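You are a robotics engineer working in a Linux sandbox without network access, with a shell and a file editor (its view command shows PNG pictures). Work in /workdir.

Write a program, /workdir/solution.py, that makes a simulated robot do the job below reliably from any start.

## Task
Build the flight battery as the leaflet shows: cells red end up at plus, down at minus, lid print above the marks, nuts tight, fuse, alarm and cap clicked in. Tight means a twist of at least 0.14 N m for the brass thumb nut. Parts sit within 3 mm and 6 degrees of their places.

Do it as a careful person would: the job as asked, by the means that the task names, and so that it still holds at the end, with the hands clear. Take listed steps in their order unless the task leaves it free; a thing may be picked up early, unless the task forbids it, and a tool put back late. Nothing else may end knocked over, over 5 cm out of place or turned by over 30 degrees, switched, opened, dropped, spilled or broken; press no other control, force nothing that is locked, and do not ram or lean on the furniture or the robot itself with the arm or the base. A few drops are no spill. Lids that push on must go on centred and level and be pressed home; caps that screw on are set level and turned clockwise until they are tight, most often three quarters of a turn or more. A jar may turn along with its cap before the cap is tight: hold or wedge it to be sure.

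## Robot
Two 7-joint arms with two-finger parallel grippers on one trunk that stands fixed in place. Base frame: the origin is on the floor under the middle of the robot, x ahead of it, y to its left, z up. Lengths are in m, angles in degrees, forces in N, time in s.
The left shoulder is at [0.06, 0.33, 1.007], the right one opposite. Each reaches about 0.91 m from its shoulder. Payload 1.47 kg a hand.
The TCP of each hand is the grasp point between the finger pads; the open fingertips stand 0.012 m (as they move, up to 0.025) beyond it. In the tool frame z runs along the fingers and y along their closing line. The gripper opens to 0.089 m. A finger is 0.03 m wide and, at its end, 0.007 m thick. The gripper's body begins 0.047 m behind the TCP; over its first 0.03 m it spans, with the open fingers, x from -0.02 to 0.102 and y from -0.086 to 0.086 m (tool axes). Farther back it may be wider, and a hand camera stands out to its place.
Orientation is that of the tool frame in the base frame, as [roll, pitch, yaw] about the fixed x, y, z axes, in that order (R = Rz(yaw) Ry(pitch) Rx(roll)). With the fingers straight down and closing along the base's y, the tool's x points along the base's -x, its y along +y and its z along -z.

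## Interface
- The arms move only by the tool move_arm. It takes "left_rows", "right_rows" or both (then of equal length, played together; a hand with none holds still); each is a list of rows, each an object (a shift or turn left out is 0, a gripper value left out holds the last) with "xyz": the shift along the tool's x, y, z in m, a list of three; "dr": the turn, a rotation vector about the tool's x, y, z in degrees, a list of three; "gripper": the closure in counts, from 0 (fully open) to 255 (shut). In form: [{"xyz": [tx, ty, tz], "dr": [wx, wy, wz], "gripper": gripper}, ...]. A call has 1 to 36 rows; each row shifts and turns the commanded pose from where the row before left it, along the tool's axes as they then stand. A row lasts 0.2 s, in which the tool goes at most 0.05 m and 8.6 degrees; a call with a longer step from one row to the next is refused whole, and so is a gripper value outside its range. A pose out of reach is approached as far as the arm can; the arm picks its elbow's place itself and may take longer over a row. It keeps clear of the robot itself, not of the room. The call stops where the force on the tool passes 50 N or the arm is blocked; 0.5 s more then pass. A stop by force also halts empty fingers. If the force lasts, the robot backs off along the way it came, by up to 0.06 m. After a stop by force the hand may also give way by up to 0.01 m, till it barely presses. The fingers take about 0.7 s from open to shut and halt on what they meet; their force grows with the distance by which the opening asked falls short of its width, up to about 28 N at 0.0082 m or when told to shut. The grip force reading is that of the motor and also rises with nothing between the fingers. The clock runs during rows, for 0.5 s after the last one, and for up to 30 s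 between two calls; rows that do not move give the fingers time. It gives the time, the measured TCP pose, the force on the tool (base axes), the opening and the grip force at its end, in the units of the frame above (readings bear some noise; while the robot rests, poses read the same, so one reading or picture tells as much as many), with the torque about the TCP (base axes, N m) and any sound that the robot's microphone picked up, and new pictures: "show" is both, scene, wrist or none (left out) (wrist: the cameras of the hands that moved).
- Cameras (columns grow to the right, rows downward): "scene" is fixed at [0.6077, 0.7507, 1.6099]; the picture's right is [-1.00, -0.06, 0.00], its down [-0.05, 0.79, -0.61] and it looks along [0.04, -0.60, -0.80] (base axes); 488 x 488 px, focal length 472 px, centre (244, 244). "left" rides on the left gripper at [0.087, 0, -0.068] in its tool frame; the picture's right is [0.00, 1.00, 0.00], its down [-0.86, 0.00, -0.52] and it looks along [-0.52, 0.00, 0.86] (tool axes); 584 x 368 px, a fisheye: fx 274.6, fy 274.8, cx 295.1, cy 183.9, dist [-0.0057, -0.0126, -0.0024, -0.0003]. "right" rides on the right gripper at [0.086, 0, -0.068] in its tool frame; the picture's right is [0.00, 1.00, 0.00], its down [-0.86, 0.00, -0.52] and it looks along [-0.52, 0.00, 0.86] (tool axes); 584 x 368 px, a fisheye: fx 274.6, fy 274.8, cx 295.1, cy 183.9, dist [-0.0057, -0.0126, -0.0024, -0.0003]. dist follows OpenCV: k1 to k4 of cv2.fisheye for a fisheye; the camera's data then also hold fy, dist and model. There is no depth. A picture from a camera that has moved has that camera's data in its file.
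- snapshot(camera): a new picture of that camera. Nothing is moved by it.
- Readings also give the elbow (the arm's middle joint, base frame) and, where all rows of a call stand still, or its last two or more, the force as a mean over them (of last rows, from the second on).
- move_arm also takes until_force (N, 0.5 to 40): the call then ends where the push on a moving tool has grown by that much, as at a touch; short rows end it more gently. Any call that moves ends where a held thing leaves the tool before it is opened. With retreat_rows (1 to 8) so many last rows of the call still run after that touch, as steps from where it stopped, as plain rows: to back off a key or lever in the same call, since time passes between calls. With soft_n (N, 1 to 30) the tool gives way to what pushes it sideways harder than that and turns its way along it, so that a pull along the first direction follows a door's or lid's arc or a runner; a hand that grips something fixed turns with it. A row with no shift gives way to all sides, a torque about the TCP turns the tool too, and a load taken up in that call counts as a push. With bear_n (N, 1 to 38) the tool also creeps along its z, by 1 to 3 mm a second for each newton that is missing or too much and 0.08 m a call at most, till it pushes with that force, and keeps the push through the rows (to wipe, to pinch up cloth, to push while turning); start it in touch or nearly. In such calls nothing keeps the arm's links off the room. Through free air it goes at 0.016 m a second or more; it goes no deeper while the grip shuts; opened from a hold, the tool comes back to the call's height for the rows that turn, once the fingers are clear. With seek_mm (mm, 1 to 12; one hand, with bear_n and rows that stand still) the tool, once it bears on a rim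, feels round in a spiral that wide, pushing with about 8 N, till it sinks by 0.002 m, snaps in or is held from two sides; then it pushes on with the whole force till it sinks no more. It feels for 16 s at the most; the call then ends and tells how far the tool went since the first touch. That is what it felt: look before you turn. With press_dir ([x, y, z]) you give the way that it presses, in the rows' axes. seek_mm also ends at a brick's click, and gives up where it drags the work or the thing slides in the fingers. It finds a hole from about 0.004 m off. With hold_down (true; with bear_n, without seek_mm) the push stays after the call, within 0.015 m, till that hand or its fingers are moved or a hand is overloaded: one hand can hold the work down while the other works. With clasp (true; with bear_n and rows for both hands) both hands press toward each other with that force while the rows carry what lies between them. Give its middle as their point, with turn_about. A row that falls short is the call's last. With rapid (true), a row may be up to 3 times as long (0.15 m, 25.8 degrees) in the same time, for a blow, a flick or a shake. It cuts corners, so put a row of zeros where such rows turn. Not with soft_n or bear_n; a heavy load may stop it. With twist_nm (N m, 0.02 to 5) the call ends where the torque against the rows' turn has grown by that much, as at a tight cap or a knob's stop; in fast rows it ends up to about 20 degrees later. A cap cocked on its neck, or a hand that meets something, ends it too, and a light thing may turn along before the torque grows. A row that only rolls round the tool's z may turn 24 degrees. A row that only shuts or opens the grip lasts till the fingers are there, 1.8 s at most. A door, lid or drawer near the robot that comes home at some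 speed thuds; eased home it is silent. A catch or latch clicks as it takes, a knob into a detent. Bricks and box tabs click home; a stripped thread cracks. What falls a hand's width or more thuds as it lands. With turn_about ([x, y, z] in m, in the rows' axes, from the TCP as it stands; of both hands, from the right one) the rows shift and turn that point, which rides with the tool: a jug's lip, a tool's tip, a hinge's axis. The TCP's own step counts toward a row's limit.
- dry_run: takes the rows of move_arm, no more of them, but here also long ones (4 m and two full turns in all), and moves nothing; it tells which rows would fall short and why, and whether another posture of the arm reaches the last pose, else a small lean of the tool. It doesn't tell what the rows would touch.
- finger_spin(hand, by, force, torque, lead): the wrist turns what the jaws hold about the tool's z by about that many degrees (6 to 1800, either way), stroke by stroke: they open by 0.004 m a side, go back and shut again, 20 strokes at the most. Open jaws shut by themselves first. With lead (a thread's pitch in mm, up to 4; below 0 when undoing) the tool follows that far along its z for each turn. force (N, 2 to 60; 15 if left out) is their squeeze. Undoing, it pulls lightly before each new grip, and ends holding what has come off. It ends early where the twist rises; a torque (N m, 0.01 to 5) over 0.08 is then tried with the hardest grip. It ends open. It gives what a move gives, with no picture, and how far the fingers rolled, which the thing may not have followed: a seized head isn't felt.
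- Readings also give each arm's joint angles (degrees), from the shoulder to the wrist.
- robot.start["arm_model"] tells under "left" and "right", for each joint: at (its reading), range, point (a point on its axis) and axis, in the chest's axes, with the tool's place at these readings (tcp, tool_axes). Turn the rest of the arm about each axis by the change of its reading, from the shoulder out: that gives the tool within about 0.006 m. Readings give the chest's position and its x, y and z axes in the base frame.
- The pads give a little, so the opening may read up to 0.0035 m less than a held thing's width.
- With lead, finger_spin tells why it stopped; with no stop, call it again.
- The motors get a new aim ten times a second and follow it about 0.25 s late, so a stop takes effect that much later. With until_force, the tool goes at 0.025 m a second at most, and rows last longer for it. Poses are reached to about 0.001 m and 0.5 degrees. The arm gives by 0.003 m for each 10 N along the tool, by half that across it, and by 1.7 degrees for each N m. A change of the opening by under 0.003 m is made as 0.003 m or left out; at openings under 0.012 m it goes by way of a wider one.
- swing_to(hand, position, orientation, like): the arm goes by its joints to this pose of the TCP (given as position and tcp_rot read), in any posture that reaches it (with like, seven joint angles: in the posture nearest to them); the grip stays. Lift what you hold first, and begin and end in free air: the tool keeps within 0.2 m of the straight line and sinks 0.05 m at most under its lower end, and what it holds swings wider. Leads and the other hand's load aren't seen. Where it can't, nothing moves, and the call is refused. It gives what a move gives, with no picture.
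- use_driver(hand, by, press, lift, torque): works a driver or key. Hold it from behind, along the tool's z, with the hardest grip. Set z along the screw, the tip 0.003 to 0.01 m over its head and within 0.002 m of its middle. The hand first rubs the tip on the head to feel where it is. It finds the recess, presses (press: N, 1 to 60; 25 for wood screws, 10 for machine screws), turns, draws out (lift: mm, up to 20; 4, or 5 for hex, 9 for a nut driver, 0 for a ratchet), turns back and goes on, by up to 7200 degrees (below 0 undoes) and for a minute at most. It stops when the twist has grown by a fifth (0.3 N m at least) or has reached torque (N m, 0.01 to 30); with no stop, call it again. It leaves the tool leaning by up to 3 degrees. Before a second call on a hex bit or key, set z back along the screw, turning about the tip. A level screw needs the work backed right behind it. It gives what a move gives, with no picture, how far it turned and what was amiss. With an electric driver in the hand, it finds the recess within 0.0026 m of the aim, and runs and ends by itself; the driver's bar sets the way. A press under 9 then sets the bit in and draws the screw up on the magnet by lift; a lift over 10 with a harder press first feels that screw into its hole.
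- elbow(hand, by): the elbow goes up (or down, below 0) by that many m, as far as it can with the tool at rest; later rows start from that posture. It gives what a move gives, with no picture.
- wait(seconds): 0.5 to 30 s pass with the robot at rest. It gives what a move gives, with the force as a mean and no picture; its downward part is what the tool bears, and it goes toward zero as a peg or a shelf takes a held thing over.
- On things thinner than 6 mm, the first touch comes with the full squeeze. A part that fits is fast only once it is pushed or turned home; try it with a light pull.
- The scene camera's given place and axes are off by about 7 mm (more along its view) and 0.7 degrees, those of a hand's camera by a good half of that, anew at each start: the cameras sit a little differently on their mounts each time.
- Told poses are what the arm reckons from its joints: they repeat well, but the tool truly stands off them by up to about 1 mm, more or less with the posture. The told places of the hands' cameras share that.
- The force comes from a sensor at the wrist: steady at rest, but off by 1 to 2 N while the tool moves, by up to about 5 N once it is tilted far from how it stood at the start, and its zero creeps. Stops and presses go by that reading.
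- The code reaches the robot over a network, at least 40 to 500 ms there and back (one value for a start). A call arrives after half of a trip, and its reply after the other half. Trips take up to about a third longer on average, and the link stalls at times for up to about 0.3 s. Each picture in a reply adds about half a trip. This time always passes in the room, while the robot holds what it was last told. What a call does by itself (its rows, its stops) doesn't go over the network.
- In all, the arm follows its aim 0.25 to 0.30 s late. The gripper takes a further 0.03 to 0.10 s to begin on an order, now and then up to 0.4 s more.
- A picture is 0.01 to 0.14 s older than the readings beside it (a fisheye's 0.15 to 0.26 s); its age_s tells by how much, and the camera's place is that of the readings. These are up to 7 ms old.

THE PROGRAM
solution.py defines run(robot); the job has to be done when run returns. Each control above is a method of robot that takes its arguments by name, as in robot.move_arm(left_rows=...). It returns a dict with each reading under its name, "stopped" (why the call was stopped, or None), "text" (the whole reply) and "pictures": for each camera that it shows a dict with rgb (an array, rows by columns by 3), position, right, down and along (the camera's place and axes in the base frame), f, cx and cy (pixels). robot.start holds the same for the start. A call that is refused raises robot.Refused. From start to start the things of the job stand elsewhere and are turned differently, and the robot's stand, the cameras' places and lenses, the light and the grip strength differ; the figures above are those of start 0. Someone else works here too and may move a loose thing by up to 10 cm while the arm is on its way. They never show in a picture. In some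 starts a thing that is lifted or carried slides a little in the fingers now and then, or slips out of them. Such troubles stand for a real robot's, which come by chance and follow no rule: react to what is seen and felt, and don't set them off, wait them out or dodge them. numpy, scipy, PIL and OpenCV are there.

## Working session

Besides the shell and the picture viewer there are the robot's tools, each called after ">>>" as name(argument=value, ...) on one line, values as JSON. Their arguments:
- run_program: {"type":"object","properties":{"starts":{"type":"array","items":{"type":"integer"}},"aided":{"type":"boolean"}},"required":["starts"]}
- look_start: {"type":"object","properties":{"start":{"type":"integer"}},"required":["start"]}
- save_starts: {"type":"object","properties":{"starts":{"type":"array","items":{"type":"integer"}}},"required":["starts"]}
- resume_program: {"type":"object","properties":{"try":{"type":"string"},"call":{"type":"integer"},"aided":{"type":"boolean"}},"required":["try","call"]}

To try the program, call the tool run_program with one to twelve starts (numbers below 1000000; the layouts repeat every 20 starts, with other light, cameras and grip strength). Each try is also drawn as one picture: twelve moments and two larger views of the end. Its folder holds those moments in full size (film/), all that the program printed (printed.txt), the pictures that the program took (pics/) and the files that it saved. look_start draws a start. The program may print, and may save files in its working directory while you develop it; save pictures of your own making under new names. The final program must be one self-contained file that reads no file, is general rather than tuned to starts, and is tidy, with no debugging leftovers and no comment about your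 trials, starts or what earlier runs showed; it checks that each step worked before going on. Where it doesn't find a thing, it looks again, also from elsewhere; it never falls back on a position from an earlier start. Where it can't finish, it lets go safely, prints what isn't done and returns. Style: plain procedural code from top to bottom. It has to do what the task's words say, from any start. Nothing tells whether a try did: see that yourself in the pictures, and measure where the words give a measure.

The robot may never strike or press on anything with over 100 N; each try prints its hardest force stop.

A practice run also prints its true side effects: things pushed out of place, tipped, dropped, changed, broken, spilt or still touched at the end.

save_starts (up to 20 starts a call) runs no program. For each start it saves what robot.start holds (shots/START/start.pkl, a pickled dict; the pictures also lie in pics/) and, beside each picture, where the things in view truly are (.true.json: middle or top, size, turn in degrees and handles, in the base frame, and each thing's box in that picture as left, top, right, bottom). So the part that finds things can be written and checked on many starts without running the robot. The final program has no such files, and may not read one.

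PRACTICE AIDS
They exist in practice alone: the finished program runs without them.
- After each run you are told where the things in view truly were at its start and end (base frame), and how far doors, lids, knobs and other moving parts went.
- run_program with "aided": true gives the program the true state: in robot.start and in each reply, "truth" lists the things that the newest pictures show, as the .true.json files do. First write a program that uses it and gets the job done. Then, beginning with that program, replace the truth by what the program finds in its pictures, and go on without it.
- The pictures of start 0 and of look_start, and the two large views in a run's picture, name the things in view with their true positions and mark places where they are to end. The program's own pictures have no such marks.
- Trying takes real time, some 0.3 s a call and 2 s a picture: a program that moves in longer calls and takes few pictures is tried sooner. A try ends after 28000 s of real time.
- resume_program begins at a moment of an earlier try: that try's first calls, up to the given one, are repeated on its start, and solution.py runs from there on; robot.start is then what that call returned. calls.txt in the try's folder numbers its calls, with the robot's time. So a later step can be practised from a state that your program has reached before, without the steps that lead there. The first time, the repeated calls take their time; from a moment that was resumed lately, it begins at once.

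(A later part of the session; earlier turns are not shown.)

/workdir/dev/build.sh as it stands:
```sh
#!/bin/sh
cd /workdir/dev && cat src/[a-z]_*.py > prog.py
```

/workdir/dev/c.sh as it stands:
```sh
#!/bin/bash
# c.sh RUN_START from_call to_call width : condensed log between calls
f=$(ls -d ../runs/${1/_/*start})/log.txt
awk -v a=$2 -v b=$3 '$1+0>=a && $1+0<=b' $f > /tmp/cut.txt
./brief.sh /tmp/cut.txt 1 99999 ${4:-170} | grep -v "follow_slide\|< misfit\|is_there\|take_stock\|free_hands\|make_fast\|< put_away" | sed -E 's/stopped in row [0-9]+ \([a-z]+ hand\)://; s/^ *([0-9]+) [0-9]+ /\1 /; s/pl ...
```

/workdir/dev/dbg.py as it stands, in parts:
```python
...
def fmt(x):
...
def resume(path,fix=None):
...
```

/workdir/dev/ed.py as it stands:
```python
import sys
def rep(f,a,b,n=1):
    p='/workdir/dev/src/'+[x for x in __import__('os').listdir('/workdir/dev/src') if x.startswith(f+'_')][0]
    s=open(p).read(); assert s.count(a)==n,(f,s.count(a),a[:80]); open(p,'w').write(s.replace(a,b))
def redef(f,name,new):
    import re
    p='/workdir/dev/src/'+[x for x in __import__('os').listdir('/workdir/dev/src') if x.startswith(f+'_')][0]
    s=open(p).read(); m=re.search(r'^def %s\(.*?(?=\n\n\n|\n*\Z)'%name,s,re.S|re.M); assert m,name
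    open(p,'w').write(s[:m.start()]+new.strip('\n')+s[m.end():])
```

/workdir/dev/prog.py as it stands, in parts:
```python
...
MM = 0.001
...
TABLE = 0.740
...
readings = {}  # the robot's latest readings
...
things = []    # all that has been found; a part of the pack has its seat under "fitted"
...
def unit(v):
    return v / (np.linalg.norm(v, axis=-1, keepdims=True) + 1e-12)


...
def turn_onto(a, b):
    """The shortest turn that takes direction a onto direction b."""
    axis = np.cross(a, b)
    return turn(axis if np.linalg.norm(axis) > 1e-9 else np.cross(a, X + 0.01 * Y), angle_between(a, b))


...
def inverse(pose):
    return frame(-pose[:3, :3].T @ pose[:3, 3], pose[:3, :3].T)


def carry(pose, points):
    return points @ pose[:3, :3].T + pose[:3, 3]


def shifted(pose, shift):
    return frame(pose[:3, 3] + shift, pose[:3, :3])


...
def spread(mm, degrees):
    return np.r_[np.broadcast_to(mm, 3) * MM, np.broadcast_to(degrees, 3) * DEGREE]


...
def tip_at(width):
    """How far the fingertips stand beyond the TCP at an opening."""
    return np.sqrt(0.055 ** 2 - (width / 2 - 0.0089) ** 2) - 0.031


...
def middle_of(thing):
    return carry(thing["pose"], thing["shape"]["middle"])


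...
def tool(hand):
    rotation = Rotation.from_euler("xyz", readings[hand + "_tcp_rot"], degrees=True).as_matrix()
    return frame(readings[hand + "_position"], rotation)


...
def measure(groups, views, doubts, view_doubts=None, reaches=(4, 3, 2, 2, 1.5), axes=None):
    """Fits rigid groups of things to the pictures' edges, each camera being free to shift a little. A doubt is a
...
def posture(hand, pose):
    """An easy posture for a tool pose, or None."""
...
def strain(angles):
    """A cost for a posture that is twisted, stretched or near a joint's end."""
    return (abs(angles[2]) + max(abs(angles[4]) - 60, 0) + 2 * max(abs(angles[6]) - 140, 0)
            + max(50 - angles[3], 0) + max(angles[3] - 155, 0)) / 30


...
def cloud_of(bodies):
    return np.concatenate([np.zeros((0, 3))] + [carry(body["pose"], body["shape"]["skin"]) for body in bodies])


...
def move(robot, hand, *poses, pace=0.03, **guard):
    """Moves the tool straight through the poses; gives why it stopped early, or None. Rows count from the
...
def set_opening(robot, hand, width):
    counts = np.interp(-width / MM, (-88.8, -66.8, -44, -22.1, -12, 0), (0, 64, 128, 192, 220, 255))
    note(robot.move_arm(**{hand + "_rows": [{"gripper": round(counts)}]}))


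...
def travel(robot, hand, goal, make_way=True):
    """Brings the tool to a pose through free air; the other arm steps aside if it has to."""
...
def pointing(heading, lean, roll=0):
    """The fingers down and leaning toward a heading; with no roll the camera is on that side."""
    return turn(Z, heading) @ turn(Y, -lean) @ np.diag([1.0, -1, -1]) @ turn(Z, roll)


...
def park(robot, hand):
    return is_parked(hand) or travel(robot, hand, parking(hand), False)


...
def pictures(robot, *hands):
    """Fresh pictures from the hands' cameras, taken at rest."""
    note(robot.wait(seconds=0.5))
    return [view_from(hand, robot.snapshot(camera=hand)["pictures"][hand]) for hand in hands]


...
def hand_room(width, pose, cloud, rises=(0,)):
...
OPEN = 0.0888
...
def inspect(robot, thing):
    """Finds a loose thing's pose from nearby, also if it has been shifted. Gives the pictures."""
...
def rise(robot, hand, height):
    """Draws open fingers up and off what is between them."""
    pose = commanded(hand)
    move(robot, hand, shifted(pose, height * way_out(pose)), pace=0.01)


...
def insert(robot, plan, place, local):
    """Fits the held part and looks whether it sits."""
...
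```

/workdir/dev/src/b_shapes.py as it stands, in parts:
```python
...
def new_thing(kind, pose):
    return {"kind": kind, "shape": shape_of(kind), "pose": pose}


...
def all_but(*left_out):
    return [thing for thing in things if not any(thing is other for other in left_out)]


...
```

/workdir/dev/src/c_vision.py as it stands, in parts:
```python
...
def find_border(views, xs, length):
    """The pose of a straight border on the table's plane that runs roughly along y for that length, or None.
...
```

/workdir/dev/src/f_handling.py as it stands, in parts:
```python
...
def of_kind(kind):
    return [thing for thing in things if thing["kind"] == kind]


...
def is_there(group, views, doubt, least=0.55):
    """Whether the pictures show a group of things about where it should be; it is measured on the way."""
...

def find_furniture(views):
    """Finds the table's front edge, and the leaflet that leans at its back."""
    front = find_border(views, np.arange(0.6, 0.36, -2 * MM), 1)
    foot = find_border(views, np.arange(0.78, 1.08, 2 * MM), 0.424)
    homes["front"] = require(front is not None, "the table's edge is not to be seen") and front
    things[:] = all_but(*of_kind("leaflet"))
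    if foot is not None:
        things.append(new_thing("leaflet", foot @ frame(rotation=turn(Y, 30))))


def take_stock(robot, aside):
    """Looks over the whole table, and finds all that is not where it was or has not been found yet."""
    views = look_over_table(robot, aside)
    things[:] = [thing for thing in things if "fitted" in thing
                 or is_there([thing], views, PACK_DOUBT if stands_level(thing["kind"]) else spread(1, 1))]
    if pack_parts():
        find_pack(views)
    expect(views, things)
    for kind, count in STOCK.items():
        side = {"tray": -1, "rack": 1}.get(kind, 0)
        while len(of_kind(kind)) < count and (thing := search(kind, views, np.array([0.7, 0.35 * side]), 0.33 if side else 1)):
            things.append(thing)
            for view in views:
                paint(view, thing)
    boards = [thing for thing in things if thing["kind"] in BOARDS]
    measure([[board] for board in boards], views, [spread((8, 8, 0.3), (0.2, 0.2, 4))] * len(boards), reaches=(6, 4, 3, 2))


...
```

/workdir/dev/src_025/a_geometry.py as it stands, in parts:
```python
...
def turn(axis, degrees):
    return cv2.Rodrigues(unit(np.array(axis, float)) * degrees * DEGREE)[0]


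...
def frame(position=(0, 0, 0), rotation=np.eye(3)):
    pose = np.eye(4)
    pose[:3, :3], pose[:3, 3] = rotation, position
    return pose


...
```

```bash
cd /workdir/dev; python3 - <<'E'
from ed import *
redef('f','find_furniture','''
def find_leaflet(views):
    """Adds the leaflet, which leans at the back of the table, to what the hands keep off."""
    foot = find_border(views, np.arange(0.78, 1.08, 2 * MM), 0.424)
    if foot is not None:
        things[:] = [*all_but(*of_kind("leaflet")), new_thing("leaflet", foot @ frame(rotation=turn(Y, 30)))]
''')
rep('f','''    things[:] = [thing for thing in things if "fitted" in thing
                 or is_there(''','''    find_leaflet(views)
    things[:] = [thing for thing in things if "fitted" in thing or thing["kind"] == "leaflet"
                 or is_there(''')
E
cat x3.py; cat t9.py; ls ../runs/020_start218/state0[67]*; ./c.sh 020_218 695 760 170 | head -20; ls ../runs/021_start221/state0[56]*; cat trace.txt
```

```text
import dbg, prog as P, numpy as np
from prog import *
log=dbg.log
def fix(robot,s):
    plan,place,local=s['args']; hand=plan['hand']; other=OTHER[hand]; thing=holding[hand]['thing']
    log('tool',dbg.fmt(tool(hand)))
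    hands=P.offer(robot,hand,place,local)
    log('tool',dbg.fmt(tool(hand)))
    def state(tag):
        host=host_of(place)['pose']
        log('RESULT',tag,'h %.1f'%(height_over(thing,place)*1000),(inverse(host)@thing['pose'])[:2,3]*1000-place['pose'][:2,3]*1000,np.array(readings[hand+'_contact_force'])-zero)
    def look():
        P.measure_held(hand,P.pictures(robot,*hands),[pack_with(host_of(place))],[PACK_DOUBT]); state('seen')
    for trial,(aside,limit) in enumerate(((2.0,10),(0,10),(0,10),(0,22))):
        P.align(robot,hands,place,local,0.013)
        stand=shifted(tool_for(hand,over(place,local,0.0095)),host_of(place)['pose'][:3,1]*aside*MM); move(robot,hand,stand,pace=4*MM)
        zero=np.array(note(robot.wait(seconds=0.5))[hand+'_contact_force'])
        aim=commanded(hand); k=0
        while k<22:
            k+=1; aims[hand]=aim; aim=shifted(aim,-MM*Z); move(robot,hand,aim); state('down %d'%k)
            if readings[hand+'_contact_force'][2]-zero[2]>limit or has_snapped(): break
        look()
        if trial==3:
            P.let_go(robot,hand,plan['release']); 
            log('RESULT sits',P.sits(thing,place,P.pictures(robot,*hands),VIEW_DOUBTS,0.006),height_over(thing,place))
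            log('RESULT press',P.press_home(robot,thing,place))
            thing['pose']=over(place,place['pose'],0); log('RESULT seen',P.seen_to_sit(robot,thing,place),height_over(thing,place))
            break
        for k in range(k+1):
            aims[hand]=aim; aim=shifted(aim,MM*Z); move(robot,hand,aim); state('up %d'%k)
    return True
# offline planning test
from off import *
S0=pickle.load(open('/workdir/shots/0/start.pkl','rb'))
def load_things(n):
    things[:]=[new_thing(k,p) for k,p in pickle.load(open('cache/things%d.pkl'%n,'rb'))]
    readings.update({k:v for k,v in S0.items() if k!='pictures'})
def lean(p): return angle_between(-p[:3,2],Z)
def show(t,plan):
    if not plan: return 'NONE'
    g=plan['grip']; return '%s c%.1f %s lean %d>%d open %d/%d'%(plan['hand'][0],plan['cost'],'XYZ'[g['axis'].argmax()],lean(t['pose']@plan['pick']),lean(plan['goal']@g['pose']),(plan['opening']-g['width'])*500+.5,(plan['release']-g['width'])*500+.5)
if __name__=='__main__':
  for n in eval(sys.argv[1]):
    load_things(n); base=of_kind('base')[0]; out=[]; T0=time.time()
    pose,way=site_for(base)
    for t in way:
        plan=plan_transfer(t,*staging_choices(t,Z,pose[:3,3],0.17)); out.append('clear %s %s'%(t['kind'],show(t,plan))); t['pose']=plan['goal'] if plan else frame()
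    plan=plan_transfer(base,np.array([pose, pose @ frame(rotation=turn(Z, 180))]),np.zeros(2))
    out.append('base %s yaw %d %s'%(pose[:2,3].round(2),np.degrees(np.arctan2(pose[1,0],pose[0,0])),show(base,plan))); base['pose']=plan['goal'] if plan else pose; base['fitted']=None
    for place in seats_of([1,0,1,0,1,0]):
        kind,up=place['kind'],place['pose'][2,:3]; t0=time.time()
        loose=[t for t in of_kind(kind) if 'fitted' not in t]
        t=min(loose,key=lambda thing: angle_between(thing["pose"][2, :3], up) / 100 + middle_of(thing)[0])
        goals = host_of(place)["pose"] @ place["pose"] @ symmetries(kind)
        s='%s(%.2f,%.2f,%d)'%(kind,*middle_of(t)[:2],angle_between(t['pose'][2,:3],up)); bad=False
        for k in range(4):
            plan=plan_transfer(t,goals,np.zeros(len(goals)),side_step(place)+(STATIONS[kind][0]+25)*MM*Z)
            if plan: s+=' '+show(t,plan); break
            bad=True
            plan=plan_staging(t,up,goals,side_step(place)+(STATIONS[kind][0]+25)*MM*Z); s+=' STAGE '+show(t,plan)+(' @%s'%plan['goal'][:2,3].round(2) if plan else '')
            if not plan: break
            r=plan['goal'][2,:3]; rest=max((X,Y,Z,-X,-Y,-Z),key=lambda a:a@r)
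            t['pose']=plan['goal']@frame(rotation=turn_onto(rest,r)); t['pose']=shifted(t['pose'],-height_of(t['shape'],t['pose'])*Z)
        if not plan or plan['cost']>7 or s.count('STAGE')>1 or time.time()-t0>10: out.append(s+' %.0fs'%(time.time()-t0))
        t['pose']=goals[0]; t['fitted']=place
    print(n,'%.0fs'%(time.time()-T0),'\n   '.join(out),flush=True)
../runs/020_start218/state0612.pkl
../runs/020_start218/state0632.pkl
../runs/020_start218/state0661.pkl
../runs/020_start218/state0681.pkl
../runs/020_start218/state0700.pkl
../runs/020_start218/state0701.pkl
../runs/020_start218/state0731.pkl
../runs/020_start218/state0749.pkl
../runs/020_start218/state0774.pkl
../runs/020_start218/state0784.pkl
696 . left [749.2 376. 856.1] F [-0.7,0.4,0.8] w18.7 
697 . left [749.6 376.5 850.6] F [-0.8,0.8,0.7] w18.7 
698 . left [749.4 376.4 850.5] F [-1.3,0.7,1.0] w3.1 
701 . swing_to left [638.1 103.1 985.5] F [0.0,2.0,-1.2] w0.0 stopped (left hand): the held thing left the tool; the commanded pose is now the measured one heard: t
701 SETBACK offer the panel slipped out of the fingers
702 travel FAILED left P[638.1 103.1 1035.5] z[0. -0.01 -1.] x[0.98 0.22 0.]
731 > find_pack()
731 < find_pack = None 
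731 < search(panel [0.7,0.0] 1) = panel[704.2 108.3 741.] up[-0. 1. -0.02] yaw133.7 
738 < pt(panel[822.3 376.6 793.5] up[0. 0. 1.] yaw90.2 arr [0.0,0.0] True) = plan(left c4.9 Y place lean 0 open 19/8) 
742 m127 pick panel 131/136 d[0.35 -0.09 0.3] r[0.2 -0.1 -0.]
742 m128 pick panel 519/566 d[0.32 -0.13 0.26] r[0.1 -0.1 -0.]
743 . left [803.8 376.6 896.7] F [-1.0,0.8,0.6] w18.5 
745 . left [816.3 375.8 855.1] F [-0.9,0.7,0.8] w18.5 
746 . left [817.4 376.5 848.5] F [-1.1,0.8,0.5] w18.5 
747 . left [816.9 376.6 848.5] F [-1.7,1.0,0.6] w5.3 
759 m130 panel 145/149 d[0.37 0.45 -2.17] r[0.2 0.5 0.]; base 232/402 d[0.22 -0.11 0.] r[-0. -0. -0.3]
759 m131 panel 60/150 d[0.84 0.33 1.08] r[2.5 -2.1 -0.]; base 272/426 d[0.02 0.03 -0.56] r[-0. 0. -0.1]
../runs/021_start221/state0533.pkl
../runs/021_start221/state0559.pkl
../runs/021_start221/state0560.pkl
../runs/021_start221/state0590.pkl
../runs/021_start221/state0608.pkl
../runs/021_start221/state0638.pkl
../runs/021_start221/state0651.pkl
../runs/021_start221/state0681.pkl
calibrate_camera take_stock -search inspect pick set_down insert advance free_hands put_away bring_base_near find_marks -plan_transfer -plan_staging -site_for watch align offer lower_in -misfit -height_over -follow_slide -sits let_go tighten_nuts spin make_fast press_home find_pack slide_rack press
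```

```bash
cd /workdir/dev; ./build.sh; cat > x4.py <<'E'
import dbg, prog as P, numpy as np
from prog import *
log=dbg.log
def fix(robot,s):
    panel=[t for t in of_kind('panel') if abs(t['pose'][2,1])>0.8][0]
    for trial,(tilt,push,extra) in enumerate(((5,2,1),(5,2,0),(8,3,2))):
        views=P.inspect(robot,panel); log('RESULT panel',dbg.fmt(panel))
        hand='left'; best=None
        for sy,sx in product((1,-1),(1,-1)):
            y=unit(panel['pose'][:3,2]*(1,1,0))*sy; R=np.c_[np.cross(y,-Z),y,-Z]
            mid=middle_of(panel)+sx*0.042*panel['pose'][:3,0]; mid[2]=TABLE+tip_at(OPEN)
            pose=frame(mid,R); a=posture(hand,pose)
            if a is not None:
                room=hand_room(OPEN,shifted(pose,MM*Z),cloud_of(all_but(panel)),(0,0.02,0.04)); log('opt',sy,sx,room,strain(a))
                if room>0 and (best is None or strain(a)<best[0]): best=strain(a),pose
        stand=best[1]; park(robot,'right'); set_opening(robot,hand,OPEN)
        assert P.travel(robot,hand,shifted(stand,0.05*Z))
        last=P.pictures(robot,hand); before=panel['pose']; rel=inverse(before)@stand
        P.measure([[panel]], last + views, [spread((3,3,0.1), (0.1,0.1,4))], [spread(0.15, 0.05)] + [spread(0.8, 0.3)] * len(views))
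        stand=panel['pose']@rel; stand=frame((*stand[:2,3],TABLE+tip_at(OPEN)),turn_onto(stand[:3,2],-Z)@stand[:3,:3])
        tip=frame((0,OPEN/2,tip_at(OPEN)))
        def at(aside,angle,up): return shifted(stand@tip@frame((0,aside*MM,0),turn(X,angle))@inverse(tip),up*MM*Z)
        log('other tip height',carry(at(4,tilt,0),np.array([0,-OPEN/2,tip_at(OPEN)]))[2]-TABLE)
        move(robot,hand,at(4,tilt,15),pace=0.01)
        move(robot,hand,at(4,tilt,-3),pace=MM,until_force=2.5)
        h=(carry(tool(hand),tip[:3,3])[2]-TABLE)/MM; log('RESULT touch',h)
        move(robot,hand,at(-push,tilt,h+0.7),pace=1*MM); log('RESULT pushed',readings[hand+'_contact_force'],(carry(tool(hand),tip[:3,3])[2]-TABLE)/MM)
        P.pictures(robot,hand)
        for k in range(1,6):
            move(robot,hand,at(-push-extra*k/5,tilt*(1-k/5),h+0.7)); log('RESULT rolled',k,readings[hand+'_contact_force'],readings[hand+'_wrist_torque'],readings[hand+'_gripper_width'])
        P.pictures(robot,hand)
        move(robot,hand,at(-push-extra,0,h-3),pace=0.5*MM,until_force=8); log('RESULT down',(carry(tool(hand),tip[:3,3])[2]-TABLE)/MM,readings[hand+'_contact_force'],readings[hand+'_wrist_torque'])
        move(robot,hand,at(-push-extra,0,h+0.3),pace=0.5*MM)
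        set_opening(robot,hand,0.08); log('RESULT shut',readings[hand+'_gripper_width'],readings[hand+'_grip_force'])
        move(robot,hand,at(-push-extra,0,20),pace=2*MM); log('RESULT lifted',readings[hand+'_gripper_width'],readings[hand+'_contact_force'])
        P.pictures(robot,hand)
        move(robot,hand,at(-push-extra,0,h+1),pace=2*MM,until_force=4)
        set_opening(robot,hand,OPEN); P.rise(robot,hand,0.02); P.pictures(robot,hand); P.rise(robot,hand,0.03)
    return True
E
cat > /workdir/solution.py <<EOT
import sys; sys.path.insert(0,'/workdir/dev')
import dbg, x4
def run(robot): dbg.run(robot,dbg.resume('/workdir/runs/020_start218/state0731.pkl',x4.fix))
EOT
python3 -c "
from prog import *
tip=frame((0,OPEN/2,tip_at(OPEN)));st=frame((0,0,0),pointing(0,0))
print(carry(st@tip@frame((0,0,0),turn(X,5))@inverse(tip),np.array([[0,-OPEN/2,tip_at(OPEN)],[0,OPEN/2,tip_at(OPEN)]])))"
```

```text
[[ 0.          0.04406209 -0.0032695 ]
 [ 0.         -0.0444     -0.01100893]]
```

>>> resume_program(try="020_start218", call=731)

```text
start 218: the program ran to its end; ended at 1232 s after 8 calls; force stops 0; side effects: none; picture: runs/026_start218/film.png
truly, at the start (base frame, m): pack base middle [0.7, 0.149, 0.8], turned -19.0 degrees; blue cell middle [0.595, 0.479, 0.783], turned -165.0 degrees; blue cell middle [0.596, 0.376, 0.783], turned -90.0 degrees; blue cell middle [0.661, 0.376, 0.783], turned -90.0 degrees; blue cell middle [0.661, 0.436, 0.783], turned -90.0 degrees; blue cell middle [0.549, 0.195, 0.775], turned -142.0 degrees; blue cell middle [0.661, 0.316, 0.783], turned -90.0 degrees; side panel middle [0.752, 0.377, 0.793], turned -90.0 degrees; side panel middle [0.822, 0.377, 0.793], turned -90.0 degrees; cell grid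 middle [0.76, -0.399, 0.76], turned 101.0 degrees; copper link middle [0.601, 0.023, 0.748], turned 41.0 degrees; copper link middle [0.618, -0.088, 0.748], turned 45.0 degrees; copper link middle [0.783, 0.019, 0.748], turned -2.0 degrees; pack lid middle [0.829, -0.265, 0.758], turned -87.0 degrees; brass thumb nut middle [0.596, -0.116, 0.747], turned 71.0 degrees; brass thumb nut middle [0.498, -0.215, 0.747], turned -90.0 degrees
truly, at the end (base frame, m): pack base middle [0.589, 0.0, 0.8], turned -130.0 degrees; blue cell middle [0.597, 0.009, 0.781], turned 170.0 degrees; blue cell middle [0.613, 0.028, 0.781], turned 82.0 degrees; blue cell middle [0.565, -0.029, 0.781], turned 94.0 degrees; blue cell middle [0.548, -0.047, 0.781], turned 169.0 degrees; blue cell middle [0.629, 0.047, 0.781], turned -152.0 degrees; blue cell middle [0.581, -0.01, 0.781], turned -85.0 degrees; side panel middle [0.706, 0.108, 0.741], turned -46.0 degrees; side panel middle [0.823, 0.377, 0.793], turned -90.0 degrees; cell grid middle [0.589, -0.001, 0.823], turned 50.0 degrees; copper link middle [0.622, 0.038, 0.824], turned -130.0 degrees; copper link middle [0.589, 0.0, 0.824], turned 50.0 degrees; copper link middle [0.557, -0.038, 0.824], turned -131.0 degrees; pack lid middle [0.829, -0.265, 0.758], turned -87.0 degrees; brass thumb nut middle [0.596, -0.116, 0.747], turned 71.0 degrees; brass thumb nut middle [0.498, -0.215, 0.747], turned -90.0 degrees
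Traceback (most recent call last):
  File "/workdir/dev/dbg.py", line 98, in run
    if hook: hook(r)
             ~~~~^^^
  File "/workdir/dev/dbg.py", line 106, in hook
    if fix and fix(r,s): return
               ~~~^^^^^
  File "/workdir/dev/x4.py", line 16, in fix
    stand=best[1]; park(robot,'right'); set_opening(robot,hand,OPEN)
          ~~~~^^^
TypeError: 'NoneType' object is not subscriptable
```

```bash
cd /workdir/dev; cut -c1-200 ../runs/026_start218/log.txt | head -20; python3 show.py 026_218 1.1 0 v1 v2
```

```text
 731 1217 > inspect(panel[704.2 108.3 741. ] up[-0.    1.   -0.02] yaw133.7 m0.91 f0.92)
 732 1217  . move_arm left [420.3 499.9 999.8] F [-1.0, 0.7, 0.8] T [-0.1, -0.14, -0.02] w88.8  
 735 1224  views [(1, 'l')]
 739 1232  views [(2, 'l')]
 739 1232 < inspect = [{},{}] 
 739 1232 RESULT panel panel[705.6 108.  741.4] up[0.   1.   0.01] yaw-46.3 m0.91 f0.92
 739 1232 opt 1 -1 -0.008090380578334264 2.1788350794426177e-05
 739 1232 opt -1 -1 -0.008090380578334264 0.7285358732635204
 739 1232 Traceback (most recent call last):
  File "/workdir/dev/dbg.py", line 98, in run
    if hook: hook(r)
             ~~~~^^^
  File "/workdir/dev/dbg.py", line 106, in hook
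    if fix and fix(r,s): return
               ~~~^^^^^
  File "/workdir/dev/x4.py", line 16, in fix
    stand=best[1]; park(robot,'right'); set_opening(robot,hand,OPEN)
          ~~~~^^^
TypeError: 'NoneType' object is not subscriptable
```

View /workdir/dev/a.png

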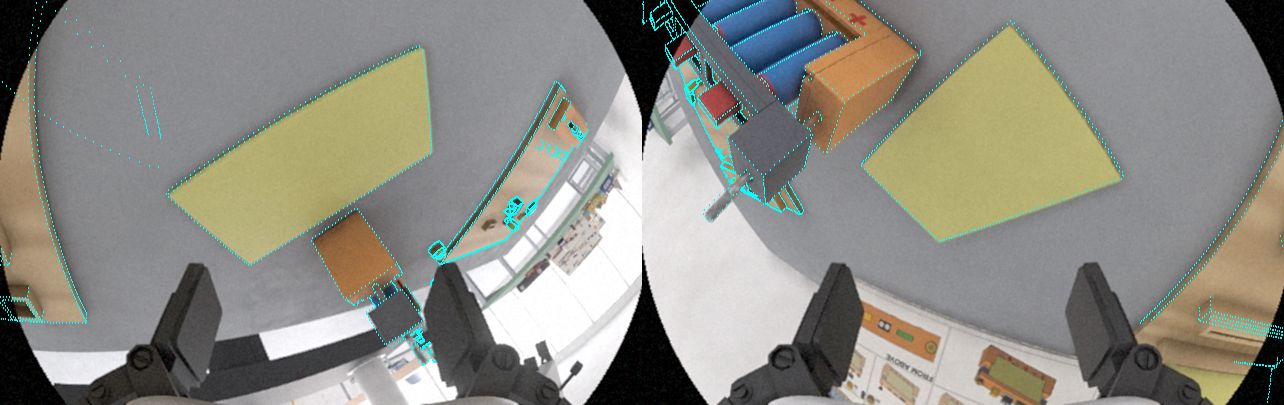

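```bash
cd /workdir/dev; python3 - <<'E'
s=open('x4.py').read()
s=s.replace('''    for trial,''','''    hand='left'; set_opening(robot,hand,0.03)
    top=frame((*middle_of(panel)[:2],TABLE+0.003+tip_at(0.03)),pointing(-46,0))
    assert P.travel(robot,hand,shifted(top,0.04*Z)); move(robot,hand,shifted(top,0.006*Z),pace=0.01)
    move(robot,hand,shifted(top,-0.004*Z),pace=MM,until_force=4); log('RESULT touch',tool(hand)[2,3]-top[2,3])
    move(robot,hand,shifted(tool(hand),0.055*Y),pace=3*MM,bear_n=6); log('RESULT dragged',tool(hand)[:3,3]-top[:3,3],readings[hand+'_contact_force'])
    P.rise(robot,hand,0.04); panel['pose']=shifted(panel['pose'],0.055*Y); log('RESULT expected',dbg.fmt(panel))
    for trial,''')
open('x4.py','w').write(s)
E
```

```text
(no output)
```

>>> resume_program(try="020_start218", call=731)

```text
start 218: the program ran to its end; ended at 1425 s after 139 calls; force stops 0; side effects: none; picture: runs/027_start218/film.png
truly, at the start (base frame, m): pack base middle [0.7, 0.149, 0.8], turned -19.0 degrees; blue cell middle [0.595, 0.479, 0.783], turned -165.0 degrees; blue cell middle [0.596, 0.376, 0.783], turned -90.0 degrees; blue cell middle [0.661, 0.376, 0.783], turned -90.0 degrees; blue cell middle [0.661, 0.436, 0.783], turned -90.0 degrees; blue cell middle [0.549, 0.195, 0.775], turned -142.0 degrees; blue cell middle [0.661, 0.316, 0.783], turned -90.0 degrees; side panel middle [0.752, 0.377, 0.793], turned -90.0 degrees; side panel middle [0.822, 0.377, 0.793], turned -90.0 degrees; cell grid middle [0.76, -0.399, 0.76], turned 101.0 degrees; copper link middle [0.601, 0.023, 0.748], turned 41.0 degrees; copper link middle [0.618, -0.088, 0.748], turned 45.0 degrees; copper link middle [0.783, 0.019, 0.748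], turned -2.0 degrees; pack lid middle [0.829, -0.265, 0.758], turned -87.0 degrees; brass thumb nut middle [0.596, -0.116, 0.747], turned 71.0 degrees; brass thumb nut middle [0.498, -0.215, 0.747], turned -90.0 degrees
truly, at the end (base frame, m): pack base middle [0.589, -0.001, 0.8], turned -131.0 degrees; blue cell middle [0.598, 0.009, 0.781], turned 170.0 degrees; blue cell middle [0.614, 0.027, 0.781], turned 81.0 degrees; blue cell middle [0.565, -0.029, 0.781], turned 94.0 degrees; blue cell middle [0.548, -0.048, 0.781], turned 169.0 degrees; blue cell middle [0.63, 0.047, 0.781], turned -152.0 degrees; blue cell middle [0.581, -0.01, 0.781], turned -86.0 degrees; side panel middle [0.731, 0.174, 0.741], turned 7.0 degrees; side panel middle [0.823, 0.377, 0.793], turned -90.0 degrees; cell grid middle [0.589, -0.001, 0.827], turned 49.0 degrees; copper link middle [0.622, 0.037, 0.824], turned -131.0 degrees; copper link middle [0.589, -0.001, 0.824], turned 49.0 degrees; copper link middle [0.557, -0.039, 0.824], turned -131.0 degrees; pack lid middle [0.829, -0.265, 0.758], turned -87.0 degrees; brass thumb nut middle [0.596, -0.116, 0.747], turned 71.0 degrees; brass thumb nut middle [0.498, -0.215, 0.747], turned -90.0 degrees
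```

```bash
cd /workdir/dev; grep "RESULT\|opt\|views\|Error" ../runs/027_start218/log.txt | cut -c1-150
```

```text
 736 1227 RESULT touch 0.024039319433435513
 737 1232 RESULT dragged [0.01 0.05 0.  ] [-0.8, -0.8, 5.3]
 738 1234 RESULT expected panel[704.2 163.3 741. ] up[-0.    1.   -0.02] yaw133.7 m0.91 f0.92
 743 1240  views [(1, 'l')]
 747 1247  views [(2, 'l')]
 751 1252  views [(3, 'l')]
 754 1257  views [(4, 'l')]
 754 1257 RESULT panel panel[704.2 126.7 741.8] up[-0.   -1.    0.01] yaw-46.9 m0.91 f0.92
 754 1257 opt 1 1 0.0002992962613776601 0.9709281915433362
 754 1257 opt 1 -1 0.0010847102774802497 0.581586913260988
 754 1257 opt -1 1 0.0002992962613776601 0.1507908801813463
 754 1257 opt -1 -1 0.0010847102774802497 2.6908470599747692e-05
 759 1263 views [(5, 'l')]
 761 1269 RESULT touch 1.6144083596032477
 762 1271 RESULT pushed [-1.3, 0.1, 2.1] 3.063611253843357
 764 1272 views [(6, 'l')]
 765 1274 RESULT rolled 1 [-1.5, 0.9, 3.2] [-0.14, -0.04, -0.03] 0.0893
 766 1275 RESULT rolled 2 [-1.5, 0.6, 3.6] [-0.18, -0.04, -0.03] 0.0893
 767 1276 RESULT rolled 3 [-1.7, 0.7, 3.9] [-0.17, -0.03, -0.04] 0.0893
 768 1277 RESULT rolled 4 [-0.4, 0.1, 3.0] [-0.13, 0.01, -0.01] 0.0893
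 769 1278 RESULT rolled 5 [-1.1, 0.4, 3.9] [-0.17, -0.04, 0.0] 0.0893
 771 1279 views [(7, 'l')]
 772 1282 RESULT down 2.523716492420225 [-2.8, 0.6, 7.9] [-0.23, 0.08, -0.04]
 774 1287 RESULT shut 0.0811 2.2
 775 1290 RESULT lifted 0.0804 [-0.8, 0.5, 0.5]
 777 1291 views [(8, 'l')]
 782 1298 views [(9, 'l')]
 788 1305  views [(10, 'l')]
 792 1312  views [(11, 'l')]
 792 1312 RESULT panel panel[707.4 128.  741.6] up[ 0.    1.   -0.01] yaw133.5 m0.91 f0.92
 792 1312 opt 1 1 0.0010847102774802497 0.6019481919356718
 792 1312 opt 1 -1 0.0010847102774802497 1.0791614503246374
 792 1312 opt -1 1 0.0010847102774802497 2.4674003243864742e-05
 792 1312 opt -1 -1 0.0010847102774802497 0.24237356295366524
 798 1320 views [(12, 'l')]
 800 1326 RESULT touch 1.7388852901373264
 801 1328 RESULT pushed [-0.8, 0.2, 0.9] 2.0883170337114842
 803 1330 views [(13, 'l')]
 804 1331 RESULT rolled 1 [-0.7, 0.5, 0.6] [-0.07, -0.11, 0.0] 0.0888
 805 1332 RESULT rolled 2 [-0.5, 0.4, 0.6] [-0.06, -0.1, -0.01] 0.0888
 806 1333 RESULT rolled 3 [-0.6, 0.5, 0.7] [-0.08, -0.11, -0.01] 0.0888
 807 1334 RESULT rolled 4 [-0.5, 0.4, 0.6] [-0.05, -0.09, 0.01] 0.0888
 808 1335 RESULT rolled 5 [-0.4, 0.7, 1.8] [0.01, -0.12, 0.02] 0.0888
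 810 1336 views [(14, 'l')]
 811 1339 RESULT down 1.0911394475644487 [-2.7, 1.4, 6.7] [-0.07, -0.06, -0.06]
 813 1342 RESULT shut 0.0893 26.1
 814 1345 RESULT lifted 0.0893 [-0.5, 0.5, 0.0]
 816 1346 views [(15, 'l')]
 821 1353 views [(16, 'l')]
 827 1360  views [(17, 'l')]
 831 1367  views [(18, 'l')]
 835 1372  views [(19, 'l')]
 841 1383  views [(20, 'l')]
 841 1383 RESULT panel panel[729.  164.6 741.6] up[0.   1.   0.01] yaw8.1 m0.91 f0.92
 841 1383 opt 1 -1 0.0010847102774802497 3.5635686079866394e-05
 841 1383 opt -1 -1 0.0010847102774802497 1.1081637222310354
 846 1390 views [(21, 'l')]
 848 1396 RESULT touch 1.7155961315681312
 849 1398 RESULT pushed [-0.5, 0.3, 1.3] 1.7970722990092725
 851 1399 views [(22, 'l')]
 852 1401 RESULT rolled 1 [-0.5, 0.4, 0.8] [-0.06, -0.09, 0.0] 0.0888
 853 1402 RESULT rolled 2 [-1.0, 0.3, 0.7] [-0.1, -0.16, 0.01] 0.0888
 854 1403 RESULT rolled 3 [-0.5, 0.5, 0.7] [-0.08, -0.09, 0.0] 0.0888
 855 1404 RESULT rolled 4 [-0.6, 0.5, 0.8] [-0.06, -0.11, 0.01] 0.0888
 856 1405 RESULT rolled 5 [-0.6, 0.4, 1.3] [-0.05, -0.11, 0.02] 0.0888
 858 1406 views [(23, 'l')]
 859 1409 RESULT down 1.9588149765141782 [-0.3, 1.3, 6.4] [0.2, 0.02, -0.06]
 861 1412 RESULT shut 0.0773 0.1
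 862 1415 RESULT lifted 0.0797 [-0.8, 0.5, 0.8]
 864 1416 views [(24, 'l')]
 869 1423 views [(25, 'l')]
```

```bash
cd /workdir/dev; python3 show.py 027_218 0.78 0 r6 r7 r8 r13 r15 r16 r22 r23 r24
```

```text
(no output)
```

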